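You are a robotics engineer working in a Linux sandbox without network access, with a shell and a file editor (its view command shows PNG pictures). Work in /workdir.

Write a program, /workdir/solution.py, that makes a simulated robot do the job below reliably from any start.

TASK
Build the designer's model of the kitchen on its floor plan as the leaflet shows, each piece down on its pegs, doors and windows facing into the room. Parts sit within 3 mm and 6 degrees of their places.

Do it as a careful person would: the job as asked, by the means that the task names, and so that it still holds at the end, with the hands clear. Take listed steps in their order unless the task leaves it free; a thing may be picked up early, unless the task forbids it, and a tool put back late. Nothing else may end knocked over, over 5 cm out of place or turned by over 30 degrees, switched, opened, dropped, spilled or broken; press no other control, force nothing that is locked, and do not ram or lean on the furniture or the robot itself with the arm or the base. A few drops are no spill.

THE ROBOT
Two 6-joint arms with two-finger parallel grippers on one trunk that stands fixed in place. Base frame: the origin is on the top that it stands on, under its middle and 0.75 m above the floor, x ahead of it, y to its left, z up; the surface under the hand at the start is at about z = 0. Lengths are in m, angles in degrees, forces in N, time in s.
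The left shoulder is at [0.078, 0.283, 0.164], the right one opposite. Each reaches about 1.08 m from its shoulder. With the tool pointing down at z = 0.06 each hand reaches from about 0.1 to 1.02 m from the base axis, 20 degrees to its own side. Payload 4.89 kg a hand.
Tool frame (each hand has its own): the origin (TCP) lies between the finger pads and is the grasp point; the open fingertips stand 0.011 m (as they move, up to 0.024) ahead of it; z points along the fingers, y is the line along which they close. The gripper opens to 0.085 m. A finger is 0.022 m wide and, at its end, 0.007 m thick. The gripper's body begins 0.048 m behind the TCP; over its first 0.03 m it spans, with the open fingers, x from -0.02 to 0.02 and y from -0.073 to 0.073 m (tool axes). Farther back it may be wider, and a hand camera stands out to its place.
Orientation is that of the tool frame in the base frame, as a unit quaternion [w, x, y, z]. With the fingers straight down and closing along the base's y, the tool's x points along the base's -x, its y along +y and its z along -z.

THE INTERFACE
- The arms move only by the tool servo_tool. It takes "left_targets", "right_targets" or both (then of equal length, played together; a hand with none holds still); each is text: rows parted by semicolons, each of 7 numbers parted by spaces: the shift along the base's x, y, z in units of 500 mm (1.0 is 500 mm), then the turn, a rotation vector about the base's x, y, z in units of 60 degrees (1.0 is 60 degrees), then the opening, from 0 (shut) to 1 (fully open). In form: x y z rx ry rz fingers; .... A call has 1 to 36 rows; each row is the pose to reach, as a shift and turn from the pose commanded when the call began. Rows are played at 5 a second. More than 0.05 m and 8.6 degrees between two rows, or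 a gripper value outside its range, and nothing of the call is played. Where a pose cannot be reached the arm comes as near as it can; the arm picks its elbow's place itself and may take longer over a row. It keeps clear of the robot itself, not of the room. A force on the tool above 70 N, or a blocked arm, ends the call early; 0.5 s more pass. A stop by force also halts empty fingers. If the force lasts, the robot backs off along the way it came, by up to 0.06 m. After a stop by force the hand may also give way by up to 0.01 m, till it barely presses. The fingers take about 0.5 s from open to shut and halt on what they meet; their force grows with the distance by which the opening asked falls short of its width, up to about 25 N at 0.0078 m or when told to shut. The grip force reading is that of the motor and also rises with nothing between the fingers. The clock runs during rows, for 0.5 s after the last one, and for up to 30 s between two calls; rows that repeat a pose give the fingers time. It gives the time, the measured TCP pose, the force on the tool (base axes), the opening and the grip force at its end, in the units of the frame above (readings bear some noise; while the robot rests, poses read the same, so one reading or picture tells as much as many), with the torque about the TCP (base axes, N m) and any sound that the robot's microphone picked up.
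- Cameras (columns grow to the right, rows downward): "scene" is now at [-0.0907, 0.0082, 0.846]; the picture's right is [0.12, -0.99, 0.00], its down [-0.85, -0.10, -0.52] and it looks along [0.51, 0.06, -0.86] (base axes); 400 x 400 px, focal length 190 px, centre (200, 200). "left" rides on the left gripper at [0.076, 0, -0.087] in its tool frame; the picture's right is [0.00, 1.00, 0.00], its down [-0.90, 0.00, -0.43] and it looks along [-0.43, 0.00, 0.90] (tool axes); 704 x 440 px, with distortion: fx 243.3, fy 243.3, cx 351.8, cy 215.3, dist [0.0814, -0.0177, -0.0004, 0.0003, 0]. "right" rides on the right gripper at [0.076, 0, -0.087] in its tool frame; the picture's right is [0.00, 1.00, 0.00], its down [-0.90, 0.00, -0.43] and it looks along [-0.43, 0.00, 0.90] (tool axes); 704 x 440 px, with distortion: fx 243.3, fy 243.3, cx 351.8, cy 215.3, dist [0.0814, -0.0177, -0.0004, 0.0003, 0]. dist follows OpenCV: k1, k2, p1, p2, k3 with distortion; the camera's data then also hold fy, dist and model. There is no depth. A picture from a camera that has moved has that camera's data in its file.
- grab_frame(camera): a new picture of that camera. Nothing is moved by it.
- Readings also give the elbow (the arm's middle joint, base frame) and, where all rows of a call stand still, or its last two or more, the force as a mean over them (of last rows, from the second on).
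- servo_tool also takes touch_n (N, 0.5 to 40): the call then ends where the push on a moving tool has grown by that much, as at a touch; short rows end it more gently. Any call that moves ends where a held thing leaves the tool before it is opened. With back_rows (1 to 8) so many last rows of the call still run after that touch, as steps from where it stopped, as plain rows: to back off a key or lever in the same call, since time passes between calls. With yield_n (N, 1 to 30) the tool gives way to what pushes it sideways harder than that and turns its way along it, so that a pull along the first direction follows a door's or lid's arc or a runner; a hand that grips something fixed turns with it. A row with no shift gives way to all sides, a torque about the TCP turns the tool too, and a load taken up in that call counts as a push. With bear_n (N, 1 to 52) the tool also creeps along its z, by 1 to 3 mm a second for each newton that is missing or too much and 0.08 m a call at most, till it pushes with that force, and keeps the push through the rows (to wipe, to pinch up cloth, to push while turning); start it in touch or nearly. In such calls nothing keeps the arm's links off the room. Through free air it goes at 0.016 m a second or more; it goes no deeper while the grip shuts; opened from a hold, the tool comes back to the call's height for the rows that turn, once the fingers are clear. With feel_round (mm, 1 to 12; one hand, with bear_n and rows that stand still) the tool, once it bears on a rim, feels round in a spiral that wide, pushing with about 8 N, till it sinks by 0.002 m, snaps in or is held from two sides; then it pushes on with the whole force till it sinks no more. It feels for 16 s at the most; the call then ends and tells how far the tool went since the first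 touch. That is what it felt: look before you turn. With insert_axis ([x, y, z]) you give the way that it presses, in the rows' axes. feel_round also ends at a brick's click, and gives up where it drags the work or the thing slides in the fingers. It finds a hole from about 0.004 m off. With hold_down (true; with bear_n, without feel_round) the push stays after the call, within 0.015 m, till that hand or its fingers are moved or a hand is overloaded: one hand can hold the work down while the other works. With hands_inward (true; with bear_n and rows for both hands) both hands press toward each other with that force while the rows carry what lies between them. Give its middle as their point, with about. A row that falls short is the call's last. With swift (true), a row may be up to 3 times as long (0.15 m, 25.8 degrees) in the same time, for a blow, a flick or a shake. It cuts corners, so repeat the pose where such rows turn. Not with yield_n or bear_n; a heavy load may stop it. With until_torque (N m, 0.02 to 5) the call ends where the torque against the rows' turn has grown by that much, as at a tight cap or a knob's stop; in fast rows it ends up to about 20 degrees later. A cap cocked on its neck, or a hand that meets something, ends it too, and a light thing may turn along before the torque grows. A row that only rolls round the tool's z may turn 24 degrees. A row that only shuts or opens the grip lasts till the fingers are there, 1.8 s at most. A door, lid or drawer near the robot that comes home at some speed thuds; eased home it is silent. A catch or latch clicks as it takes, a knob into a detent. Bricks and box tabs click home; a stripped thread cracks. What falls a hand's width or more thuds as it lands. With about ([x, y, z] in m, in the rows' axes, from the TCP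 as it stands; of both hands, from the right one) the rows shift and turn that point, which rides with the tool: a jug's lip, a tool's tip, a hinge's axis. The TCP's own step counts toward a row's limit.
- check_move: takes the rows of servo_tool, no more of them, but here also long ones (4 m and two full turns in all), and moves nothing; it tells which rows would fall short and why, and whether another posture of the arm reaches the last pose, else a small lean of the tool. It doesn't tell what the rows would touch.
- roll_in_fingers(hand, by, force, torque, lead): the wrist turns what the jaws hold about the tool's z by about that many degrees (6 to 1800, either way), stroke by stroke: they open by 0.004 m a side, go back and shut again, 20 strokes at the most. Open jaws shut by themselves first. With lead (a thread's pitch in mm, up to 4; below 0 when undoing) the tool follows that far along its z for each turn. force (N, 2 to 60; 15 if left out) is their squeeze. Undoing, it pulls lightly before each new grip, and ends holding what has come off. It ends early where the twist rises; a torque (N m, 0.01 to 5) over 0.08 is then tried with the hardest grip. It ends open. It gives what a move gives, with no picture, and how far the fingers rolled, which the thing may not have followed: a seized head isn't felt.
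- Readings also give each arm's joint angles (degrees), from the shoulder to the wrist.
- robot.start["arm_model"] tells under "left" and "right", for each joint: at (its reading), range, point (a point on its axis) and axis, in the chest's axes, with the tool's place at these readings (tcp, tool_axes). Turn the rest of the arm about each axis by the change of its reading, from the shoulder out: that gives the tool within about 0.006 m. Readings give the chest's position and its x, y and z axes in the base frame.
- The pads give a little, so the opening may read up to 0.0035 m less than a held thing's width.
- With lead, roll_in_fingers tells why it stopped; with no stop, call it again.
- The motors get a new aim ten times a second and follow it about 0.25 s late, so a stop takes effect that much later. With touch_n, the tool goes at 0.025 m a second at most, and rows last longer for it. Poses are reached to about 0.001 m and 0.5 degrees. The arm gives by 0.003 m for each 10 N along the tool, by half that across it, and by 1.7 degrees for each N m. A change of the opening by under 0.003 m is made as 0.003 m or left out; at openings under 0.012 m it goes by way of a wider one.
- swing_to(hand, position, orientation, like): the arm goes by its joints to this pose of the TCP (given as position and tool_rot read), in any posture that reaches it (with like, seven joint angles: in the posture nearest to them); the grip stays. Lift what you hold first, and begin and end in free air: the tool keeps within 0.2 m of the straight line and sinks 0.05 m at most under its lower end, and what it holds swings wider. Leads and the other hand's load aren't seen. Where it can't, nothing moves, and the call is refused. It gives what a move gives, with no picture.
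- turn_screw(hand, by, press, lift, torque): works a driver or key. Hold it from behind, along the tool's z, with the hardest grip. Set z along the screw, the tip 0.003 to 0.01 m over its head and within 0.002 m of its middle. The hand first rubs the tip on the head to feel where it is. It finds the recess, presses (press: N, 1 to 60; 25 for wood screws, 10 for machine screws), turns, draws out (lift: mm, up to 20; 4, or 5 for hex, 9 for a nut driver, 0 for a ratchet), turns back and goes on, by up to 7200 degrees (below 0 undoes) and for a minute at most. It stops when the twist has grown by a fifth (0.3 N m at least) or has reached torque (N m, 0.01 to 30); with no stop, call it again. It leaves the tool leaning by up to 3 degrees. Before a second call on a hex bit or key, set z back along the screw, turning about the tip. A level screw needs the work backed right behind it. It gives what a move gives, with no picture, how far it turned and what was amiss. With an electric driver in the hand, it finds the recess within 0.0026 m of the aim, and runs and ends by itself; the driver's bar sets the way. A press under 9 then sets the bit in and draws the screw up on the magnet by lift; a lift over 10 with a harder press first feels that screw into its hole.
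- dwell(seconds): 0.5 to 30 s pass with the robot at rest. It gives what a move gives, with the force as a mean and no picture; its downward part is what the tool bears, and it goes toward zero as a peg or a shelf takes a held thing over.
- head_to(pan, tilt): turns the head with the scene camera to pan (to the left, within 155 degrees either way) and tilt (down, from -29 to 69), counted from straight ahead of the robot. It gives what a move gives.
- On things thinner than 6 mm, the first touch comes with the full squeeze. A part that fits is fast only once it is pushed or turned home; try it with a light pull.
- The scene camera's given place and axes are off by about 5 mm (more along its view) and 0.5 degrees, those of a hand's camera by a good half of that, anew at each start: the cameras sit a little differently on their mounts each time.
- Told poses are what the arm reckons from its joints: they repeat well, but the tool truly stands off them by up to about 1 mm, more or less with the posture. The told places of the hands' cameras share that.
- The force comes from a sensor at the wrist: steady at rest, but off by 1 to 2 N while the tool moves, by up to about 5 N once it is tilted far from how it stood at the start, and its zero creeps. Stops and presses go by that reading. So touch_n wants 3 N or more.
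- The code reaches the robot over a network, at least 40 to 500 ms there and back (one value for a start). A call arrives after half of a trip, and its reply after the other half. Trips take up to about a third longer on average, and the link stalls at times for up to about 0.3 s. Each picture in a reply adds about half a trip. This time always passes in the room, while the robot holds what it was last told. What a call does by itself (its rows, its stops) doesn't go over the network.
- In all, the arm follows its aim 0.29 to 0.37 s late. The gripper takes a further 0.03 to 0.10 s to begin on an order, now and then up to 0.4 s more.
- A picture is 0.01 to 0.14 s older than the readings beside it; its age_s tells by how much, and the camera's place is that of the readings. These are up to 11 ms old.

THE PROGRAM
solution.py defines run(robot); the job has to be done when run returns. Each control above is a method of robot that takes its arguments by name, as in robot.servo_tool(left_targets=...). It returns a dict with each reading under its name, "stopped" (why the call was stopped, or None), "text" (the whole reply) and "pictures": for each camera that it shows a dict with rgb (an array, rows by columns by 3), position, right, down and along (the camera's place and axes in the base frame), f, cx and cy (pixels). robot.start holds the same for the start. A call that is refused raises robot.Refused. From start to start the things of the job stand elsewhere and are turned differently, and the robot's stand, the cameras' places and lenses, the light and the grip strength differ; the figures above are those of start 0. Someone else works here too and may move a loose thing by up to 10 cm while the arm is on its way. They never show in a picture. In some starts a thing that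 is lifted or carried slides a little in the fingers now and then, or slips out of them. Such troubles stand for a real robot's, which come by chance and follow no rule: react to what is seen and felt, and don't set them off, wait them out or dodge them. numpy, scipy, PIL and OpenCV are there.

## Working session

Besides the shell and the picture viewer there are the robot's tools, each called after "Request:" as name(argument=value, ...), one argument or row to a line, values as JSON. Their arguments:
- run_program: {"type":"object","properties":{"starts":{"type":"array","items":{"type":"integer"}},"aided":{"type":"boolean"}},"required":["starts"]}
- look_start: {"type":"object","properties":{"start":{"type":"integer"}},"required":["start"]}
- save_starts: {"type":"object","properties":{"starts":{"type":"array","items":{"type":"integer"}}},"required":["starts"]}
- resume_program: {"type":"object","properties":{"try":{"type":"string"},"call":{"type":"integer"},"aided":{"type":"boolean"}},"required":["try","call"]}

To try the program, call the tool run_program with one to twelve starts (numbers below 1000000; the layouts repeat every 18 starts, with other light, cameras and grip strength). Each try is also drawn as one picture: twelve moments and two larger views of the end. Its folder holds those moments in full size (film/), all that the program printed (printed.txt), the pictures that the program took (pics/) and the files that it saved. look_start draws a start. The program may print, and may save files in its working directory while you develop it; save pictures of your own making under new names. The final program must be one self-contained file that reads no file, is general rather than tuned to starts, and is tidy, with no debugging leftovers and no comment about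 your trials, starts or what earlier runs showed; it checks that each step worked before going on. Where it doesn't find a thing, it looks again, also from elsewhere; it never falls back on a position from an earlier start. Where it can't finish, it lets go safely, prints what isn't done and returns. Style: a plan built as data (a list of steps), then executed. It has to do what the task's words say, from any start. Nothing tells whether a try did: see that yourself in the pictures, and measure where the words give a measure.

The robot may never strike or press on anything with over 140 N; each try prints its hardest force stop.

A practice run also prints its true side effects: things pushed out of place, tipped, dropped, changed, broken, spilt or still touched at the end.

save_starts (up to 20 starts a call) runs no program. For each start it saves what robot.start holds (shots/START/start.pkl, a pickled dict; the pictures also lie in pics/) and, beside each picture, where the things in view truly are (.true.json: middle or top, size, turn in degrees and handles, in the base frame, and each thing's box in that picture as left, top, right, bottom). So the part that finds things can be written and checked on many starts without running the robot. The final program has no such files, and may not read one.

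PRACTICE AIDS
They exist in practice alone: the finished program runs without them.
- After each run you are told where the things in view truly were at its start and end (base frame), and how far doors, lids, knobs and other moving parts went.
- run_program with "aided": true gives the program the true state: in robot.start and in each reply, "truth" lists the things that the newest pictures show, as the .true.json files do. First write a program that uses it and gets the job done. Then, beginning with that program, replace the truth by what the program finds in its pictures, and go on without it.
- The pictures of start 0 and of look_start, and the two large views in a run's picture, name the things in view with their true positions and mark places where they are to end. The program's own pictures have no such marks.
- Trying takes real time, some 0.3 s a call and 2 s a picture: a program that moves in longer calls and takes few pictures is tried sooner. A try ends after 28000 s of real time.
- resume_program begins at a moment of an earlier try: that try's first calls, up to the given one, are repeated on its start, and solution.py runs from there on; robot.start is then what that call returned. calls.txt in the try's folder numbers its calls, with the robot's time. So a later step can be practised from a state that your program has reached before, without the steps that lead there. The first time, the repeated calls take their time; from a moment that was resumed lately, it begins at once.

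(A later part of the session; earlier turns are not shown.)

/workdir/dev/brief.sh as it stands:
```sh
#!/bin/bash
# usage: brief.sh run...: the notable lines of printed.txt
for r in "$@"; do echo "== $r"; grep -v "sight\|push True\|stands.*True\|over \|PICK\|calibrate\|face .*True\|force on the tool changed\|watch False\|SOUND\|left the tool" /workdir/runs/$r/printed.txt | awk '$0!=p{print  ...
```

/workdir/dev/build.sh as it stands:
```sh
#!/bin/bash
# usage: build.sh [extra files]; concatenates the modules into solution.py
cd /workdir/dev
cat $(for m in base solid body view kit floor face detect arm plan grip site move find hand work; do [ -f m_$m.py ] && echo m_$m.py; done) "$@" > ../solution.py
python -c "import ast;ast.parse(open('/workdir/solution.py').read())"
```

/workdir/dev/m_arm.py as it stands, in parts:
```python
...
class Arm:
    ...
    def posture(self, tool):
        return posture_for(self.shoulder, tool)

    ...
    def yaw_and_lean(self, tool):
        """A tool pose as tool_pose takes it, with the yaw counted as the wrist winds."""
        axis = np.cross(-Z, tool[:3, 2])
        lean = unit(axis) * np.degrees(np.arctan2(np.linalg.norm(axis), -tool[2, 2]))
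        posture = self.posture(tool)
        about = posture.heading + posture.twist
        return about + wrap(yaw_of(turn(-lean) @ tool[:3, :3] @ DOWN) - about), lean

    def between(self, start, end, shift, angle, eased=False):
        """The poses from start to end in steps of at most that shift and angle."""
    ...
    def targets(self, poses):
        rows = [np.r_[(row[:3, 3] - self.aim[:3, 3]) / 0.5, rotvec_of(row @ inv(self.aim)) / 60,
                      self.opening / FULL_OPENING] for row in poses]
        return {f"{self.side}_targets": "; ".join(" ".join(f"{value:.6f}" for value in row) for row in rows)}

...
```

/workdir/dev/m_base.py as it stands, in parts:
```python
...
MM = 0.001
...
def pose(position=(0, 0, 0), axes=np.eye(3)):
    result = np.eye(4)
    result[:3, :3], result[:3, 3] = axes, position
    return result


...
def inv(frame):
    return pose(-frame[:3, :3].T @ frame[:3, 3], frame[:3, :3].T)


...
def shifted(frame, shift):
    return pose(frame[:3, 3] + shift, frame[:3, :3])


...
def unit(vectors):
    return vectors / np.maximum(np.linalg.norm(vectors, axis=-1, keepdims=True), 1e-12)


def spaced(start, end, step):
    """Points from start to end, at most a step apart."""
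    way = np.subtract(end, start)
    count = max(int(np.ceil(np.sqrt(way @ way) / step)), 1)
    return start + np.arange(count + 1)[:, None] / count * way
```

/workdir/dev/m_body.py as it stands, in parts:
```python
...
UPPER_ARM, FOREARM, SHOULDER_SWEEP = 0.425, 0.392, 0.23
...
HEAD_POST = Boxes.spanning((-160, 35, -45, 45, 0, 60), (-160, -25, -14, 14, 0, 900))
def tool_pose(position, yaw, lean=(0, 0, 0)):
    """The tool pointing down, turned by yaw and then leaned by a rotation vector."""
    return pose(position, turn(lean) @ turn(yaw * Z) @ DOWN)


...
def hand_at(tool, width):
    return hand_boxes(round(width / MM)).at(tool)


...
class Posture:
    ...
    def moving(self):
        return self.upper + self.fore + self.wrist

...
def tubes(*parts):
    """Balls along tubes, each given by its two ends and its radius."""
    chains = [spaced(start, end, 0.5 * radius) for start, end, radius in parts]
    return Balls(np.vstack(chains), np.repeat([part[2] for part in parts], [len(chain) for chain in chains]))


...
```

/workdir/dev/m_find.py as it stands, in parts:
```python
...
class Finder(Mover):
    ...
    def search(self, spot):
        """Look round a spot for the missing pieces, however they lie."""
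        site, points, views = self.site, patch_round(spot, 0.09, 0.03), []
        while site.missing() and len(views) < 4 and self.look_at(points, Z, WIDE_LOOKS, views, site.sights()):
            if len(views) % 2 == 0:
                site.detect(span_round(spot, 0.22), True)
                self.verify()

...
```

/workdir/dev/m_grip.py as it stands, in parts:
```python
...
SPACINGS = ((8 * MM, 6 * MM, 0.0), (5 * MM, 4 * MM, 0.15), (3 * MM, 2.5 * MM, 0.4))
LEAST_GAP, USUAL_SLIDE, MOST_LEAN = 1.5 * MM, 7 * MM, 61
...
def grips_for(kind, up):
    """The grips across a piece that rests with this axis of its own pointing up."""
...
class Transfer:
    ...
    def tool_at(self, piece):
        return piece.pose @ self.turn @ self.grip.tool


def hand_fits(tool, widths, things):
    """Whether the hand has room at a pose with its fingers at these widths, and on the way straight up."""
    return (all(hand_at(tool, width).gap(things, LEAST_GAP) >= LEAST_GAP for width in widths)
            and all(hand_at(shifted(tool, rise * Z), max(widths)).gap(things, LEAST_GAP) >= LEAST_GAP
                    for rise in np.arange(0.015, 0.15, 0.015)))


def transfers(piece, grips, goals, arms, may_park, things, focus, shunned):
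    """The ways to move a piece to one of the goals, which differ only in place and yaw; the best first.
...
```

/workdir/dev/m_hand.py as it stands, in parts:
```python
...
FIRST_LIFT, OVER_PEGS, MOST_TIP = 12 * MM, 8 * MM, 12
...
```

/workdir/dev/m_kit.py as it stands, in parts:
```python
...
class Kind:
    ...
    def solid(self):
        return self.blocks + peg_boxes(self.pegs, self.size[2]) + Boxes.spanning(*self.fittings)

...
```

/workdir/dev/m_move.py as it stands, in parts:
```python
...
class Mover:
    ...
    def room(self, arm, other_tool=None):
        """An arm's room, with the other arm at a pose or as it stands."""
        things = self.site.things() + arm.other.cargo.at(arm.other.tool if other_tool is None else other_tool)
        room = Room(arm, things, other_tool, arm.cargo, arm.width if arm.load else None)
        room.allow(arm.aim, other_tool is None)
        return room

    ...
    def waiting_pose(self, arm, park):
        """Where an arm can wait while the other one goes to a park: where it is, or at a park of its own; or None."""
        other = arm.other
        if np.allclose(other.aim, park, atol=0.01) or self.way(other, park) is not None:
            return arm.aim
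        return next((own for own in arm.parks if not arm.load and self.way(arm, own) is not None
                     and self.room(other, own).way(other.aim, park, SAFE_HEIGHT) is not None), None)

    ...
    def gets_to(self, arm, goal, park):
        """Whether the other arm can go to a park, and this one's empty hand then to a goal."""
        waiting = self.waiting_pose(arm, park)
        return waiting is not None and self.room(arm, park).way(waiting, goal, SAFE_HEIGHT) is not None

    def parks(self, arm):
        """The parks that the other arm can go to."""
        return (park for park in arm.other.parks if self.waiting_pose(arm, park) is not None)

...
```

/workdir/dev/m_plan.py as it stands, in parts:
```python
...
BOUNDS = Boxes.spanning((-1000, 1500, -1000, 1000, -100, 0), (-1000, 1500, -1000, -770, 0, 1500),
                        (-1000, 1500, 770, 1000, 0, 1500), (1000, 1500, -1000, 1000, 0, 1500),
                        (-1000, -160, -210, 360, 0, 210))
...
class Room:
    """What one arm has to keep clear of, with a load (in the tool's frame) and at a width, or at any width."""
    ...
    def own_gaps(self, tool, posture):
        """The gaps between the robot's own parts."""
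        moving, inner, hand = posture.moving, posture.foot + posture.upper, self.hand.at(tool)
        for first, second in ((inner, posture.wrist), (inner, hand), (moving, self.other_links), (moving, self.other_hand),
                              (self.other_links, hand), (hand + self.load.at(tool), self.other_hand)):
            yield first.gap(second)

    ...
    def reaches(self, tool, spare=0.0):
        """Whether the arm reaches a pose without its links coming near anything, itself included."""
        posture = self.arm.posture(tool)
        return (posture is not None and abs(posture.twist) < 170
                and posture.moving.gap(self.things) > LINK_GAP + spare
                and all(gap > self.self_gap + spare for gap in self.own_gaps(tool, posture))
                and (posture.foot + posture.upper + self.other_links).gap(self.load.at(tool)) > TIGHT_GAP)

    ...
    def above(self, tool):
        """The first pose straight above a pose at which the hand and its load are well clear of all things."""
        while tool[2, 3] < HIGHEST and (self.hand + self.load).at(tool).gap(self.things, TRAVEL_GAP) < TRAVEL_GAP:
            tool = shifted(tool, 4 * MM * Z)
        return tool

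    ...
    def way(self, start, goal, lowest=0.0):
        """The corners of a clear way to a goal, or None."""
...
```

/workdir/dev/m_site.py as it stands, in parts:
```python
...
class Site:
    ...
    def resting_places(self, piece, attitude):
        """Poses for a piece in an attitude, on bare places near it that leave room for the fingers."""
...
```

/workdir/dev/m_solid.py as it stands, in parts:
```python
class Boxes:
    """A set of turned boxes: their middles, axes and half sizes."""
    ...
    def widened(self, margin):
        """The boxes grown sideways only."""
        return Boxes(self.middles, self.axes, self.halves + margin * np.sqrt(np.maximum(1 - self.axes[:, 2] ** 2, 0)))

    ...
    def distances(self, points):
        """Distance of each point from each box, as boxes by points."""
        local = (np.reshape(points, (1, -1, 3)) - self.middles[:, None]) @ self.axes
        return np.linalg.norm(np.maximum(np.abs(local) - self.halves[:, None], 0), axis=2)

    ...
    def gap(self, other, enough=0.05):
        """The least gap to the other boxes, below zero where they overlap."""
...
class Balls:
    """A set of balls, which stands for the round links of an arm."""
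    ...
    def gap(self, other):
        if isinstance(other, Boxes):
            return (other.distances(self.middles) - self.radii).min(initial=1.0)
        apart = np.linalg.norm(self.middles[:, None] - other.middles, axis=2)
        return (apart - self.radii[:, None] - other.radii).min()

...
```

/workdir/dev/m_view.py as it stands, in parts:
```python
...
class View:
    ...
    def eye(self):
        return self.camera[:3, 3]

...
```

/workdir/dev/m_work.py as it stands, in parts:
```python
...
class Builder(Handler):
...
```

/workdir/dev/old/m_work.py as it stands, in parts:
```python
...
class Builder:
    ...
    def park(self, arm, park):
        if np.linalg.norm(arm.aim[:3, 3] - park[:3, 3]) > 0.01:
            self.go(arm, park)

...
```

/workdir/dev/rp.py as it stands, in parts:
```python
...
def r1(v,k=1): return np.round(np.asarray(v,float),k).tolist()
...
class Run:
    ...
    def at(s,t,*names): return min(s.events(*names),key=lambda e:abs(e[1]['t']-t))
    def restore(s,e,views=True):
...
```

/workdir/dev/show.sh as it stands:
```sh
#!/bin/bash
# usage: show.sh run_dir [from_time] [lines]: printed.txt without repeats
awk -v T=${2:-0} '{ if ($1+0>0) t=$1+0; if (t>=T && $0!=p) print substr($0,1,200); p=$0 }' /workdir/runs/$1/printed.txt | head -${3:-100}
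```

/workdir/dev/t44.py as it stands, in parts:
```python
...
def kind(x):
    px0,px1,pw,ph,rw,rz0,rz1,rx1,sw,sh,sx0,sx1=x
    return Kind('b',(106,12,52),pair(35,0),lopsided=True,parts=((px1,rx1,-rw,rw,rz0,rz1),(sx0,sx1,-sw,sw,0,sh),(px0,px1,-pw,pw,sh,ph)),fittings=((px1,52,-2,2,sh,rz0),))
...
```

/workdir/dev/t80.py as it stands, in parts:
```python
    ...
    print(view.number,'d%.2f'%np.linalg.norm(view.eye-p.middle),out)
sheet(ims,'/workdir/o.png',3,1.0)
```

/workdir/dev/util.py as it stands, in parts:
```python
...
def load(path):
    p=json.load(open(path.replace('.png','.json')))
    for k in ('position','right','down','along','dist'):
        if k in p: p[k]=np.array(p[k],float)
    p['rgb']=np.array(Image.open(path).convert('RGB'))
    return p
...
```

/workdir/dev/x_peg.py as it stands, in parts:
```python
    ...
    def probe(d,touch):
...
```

```bash
cd /workdir; cat > dev/t89.py <<'E'
from rp import *
r=Run('020_start22'); e=r.at(1210,'approach'); b=r.restore(e,False); self=b
site=b.site; piece=[p for p in site.loose if p.kind.name=='island top'][0]; kind=piece.kind
things=site.things(piece); goals=site.resting_places(piece,np.eye(3)); shunned=[]
for transfer in itertools.islice(transfers(piece, grips_for(kind,tuple(Z)), goals, self.arms, lambda a,n:self.waiting_pose(a,a.other.parks[n]) is not None, things, goals[0][:3,3], shunned), 14):
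    arm, grip, tool = transfer.arm, transfer.grip, transfer.tool_at(piece)
    laden = Room(arm, things, transfer.park, piece.kind.solid.at(inv(grip.tool)), grip.width)
    hov=self.room(arm).above(tool)
    print(arm.side,r1(grip.contact[1]*1000,0),'lean',r1(np.linalg.norm(arm.yaw_and_lean(tool)[1]),0),'tw %.0f'%arm.posture(tool).twist,r1(transfer.park[:3,3],2),r1(hov[2,3],3),self.gets_to(arm,hov, transfer.park),laden.way(shifted(tool, FIRST_LIFT * Z), laden.above(transfer.goal @ grip.tool)) is not None,r1(transfer.goal[:3,3],2))
    shunned.append((arm,tool))
E
python dev/t89.py | head -70
```

```text
right -42.0 lean 12.0 tw -13 [0.46, 0.3, 0.38] 0.052 True True [0.28, 0.35, 0.0]
right -42.0 lean 12.0 tw 167 [0.46, 0.3, 0.38] 0.052 True True [0.2, 0.45, 0.0]
```

```bash
cd /workdir; cat > dev/t90.py <<'E'
from rp import *
r=Run('020_start22'); e=r.at(1210,'approach'); b=r.restore(e,False); self=b
site=b.site; piece=[p for p in site.loose if p.kind.name=='island top'][0]; kind=piece.kind
things=site.things(piece); arm=b.by['right']
print([self.waiting_pose(arm,p) is not None for p in arm.other.parks])
for g in grips_for(kind,tuple(Z)):
    tool=piece.pose@g.tool; p=arm.posture(tool)
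    if p and abs(np.linalg.norm(arm.yaw_and_lean(tool)[1])-22)<1 and abs(g.contact[1]+0.024)<0.002 and abs(p.twist)<20 and p.heading<70:
        print(r1(g.contact*1000),[hand_fits(tool,(g.width,g.width+2*s),things.widened(m-LEAST_GAP)+BOUNDS) for s,m,_ in SPACINGS],hand_at(g.tool, g.width)[2:].gap(kind.solid, 2 * MM))
        for park in arm.other.parks:
            laden=Room(arm,things,park,kind.solid.at(inv(g.tool)),g.width); empty=Room(arm,things,park)
            for room,t in ((laden,tool),(laden,shifted(tool,0.035*Z)),(empty,shifted(tool,0.055*Z))):
                q=arm.posture(t); print('   ',room.reaches(t),r1(np.array(list(room.own_gaps(t,q)))*1000,0),r1(q.moving.gap(room.things)*1000))
E
python dev/t90.py | head -40
```

```text
[True, True, True, True]
[0.0, -25.5, 7.8] [True, True, True] 0.002
    False [146.0, 311.0, 58.0, 56.0, 16.0, 50.0] 17.2Traceback (most recent call last):
  File "/workdir/dev/t90.py", line 13, in <module>
    q=arm.posture(t); print('   ',room.reaches(t),r1(np.array(list(room.own_gaps(t,q)))*1000,0),r1(q.moving.gap(room.things)*1000))
                                                              ~~~~^^^^^^^^^^^^^^^^^^^^
  File "sol", line 1234, in own_gaps
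AttributeError: 'NoneType' object has no attribute 'moving'
```

```bash
cd /workdir; cat > dev/x_probe.py <<'E'


import pickle, re
def run(robot):
    b = Builder(robot); a = b.arms[0]
    rng = np.random.default_rng(1); out = []
    yaw, lean = a.yaw_and_lean(a.aim); a.opening = 0.071
    while len(out) < 400:
        p0 = a.aim[:3, 3] + (0.06, 0, 0) + rng.uniform(-1, 1, 3) * (0.01, 0.04, 0.04); l0 = np.r_[rng.uniform(-15, 15, 2), 0]
        p1 = np.array([rng.uniform(0.1, 0.2), rng.uniform(0.37, 0.55), rng.uniform(0.005, 0.08)]); l1 = np.r_[rng.uniform(-25, 25, 2), 0]
        rows = [tool_pose(p0 + s * (p1 - p0), yaw, l0 + s * (l1 - l0)) for s in np.linspace(0, 1, 35)]
        if a.posture(rows[0]) is None: continue
        out.append((rows, robot.check_move(**a.targets(rows))['text']))
    pickle.dump((out, {k: v for k, v in robot.start.items() if k not in ('pictures', 'truth')}), open('probe.pkl', 'wb'))
E
dev/build.sh x_probe.py
```

```text
(no output)
```

Request:
resume_program(
  try="020_start22",
  call=559,
  aided=true,
)

```text
start 22: the program ran to its end; ended at 1269 s after 400 calls; force stops 0; side effects: none; picture: runs/026_start22/film.png
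truly, at the start (base frame, m): model floor middle [0.362, 0.054, 0.013], turned -91.0 degrees; model drawer chest middle [0.138, -0.238, 0.028], turned -44.0 degrees; model beadboard niche middle [0.299, -0.186, 0.017], turned 90.0 degrees; model china cupboard middle [0.388, -0.244, 0.024], turned -60.0 degrees; model pantry middle [0.405, -0.318, 0.066], turned -75.0 degrees; model pantry middle [0.578, -0.265, 0.066], turned 138.0 degrees; model crown molding middle [0.253, -0.263, 0.006], turned -90.0 degrees; model fridge middle [0.632, 0.312, 0.052], turned 90.0 degrees; model fridge cupboard middle [0.626, 0.443, 0.016], turned 61.0 degrees; model island base middle [0.33, 0.361, 0.025], turned 178.0 degrees; model sink unit middle [0.507, 0.328, 0.024], turned -122.0 degrees; model sink counter middle [0.403, 0.366, 0.012], turned 175.0 degrees; model microwave middle [0.569, -0.381, 0.009], turned -99.0 degrees; model pedal bin middle [0.3, -0.291, 0.012], turned -16.0 degrees; model hutch wall middle [0.442, 0.543, 0.078], turned 2.0 degrees; model arch middle [0.444, 0.493, 0.078], turned 2.0 degrees
truly, at the end (base frame, m): model floor middle [0.362, 0.054, 0.013], turned -91.0 degrees; model drawer chest middle [0.456, -0.037, 0.048], turned -91.0 degrees; model china cupboard middle [0.462, -0.037, 0.121], turned -91.0 degrees; model pantry middle [0.457, 0.017, 0.086], turned -91.0 degrees; model pantry middle [0.456, -0.092, 0.086], turned -91.0 degrees; model crown molding middle [0.456, -0.037, 0.151], turned -91.0 degrees; model fridge middle [0.453, 0.058, 0.072], turned -91.0 degrees; model fridge cupboard middle [0.453, 0.058, 0.134], turned -91.0 degrees; model island base middle [0.308, 0.087, 0.045], turned -91.0 degrees; model island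 top middle [0.195, 0.356, 0.005], turned -34.0 degrees; model sink unit middle [0.313, 0.195, 0.044], turned -91.0 degrees; model sink counter middle [0.403, 0.366, 0.012], turned 175.0 degrees; model microwave middle [0.569, -0.381, 0.009], turned -99.0 degrees; model hutch wall middle [0.442, 0.543, 0.078], turned 2.0 degrees; model arch middle [0.444, 0.493, 0.078], turned 2.0 degrees; model patio door wall middle [0.339, -0.388, 0.071], turned -86.0 degrees
```

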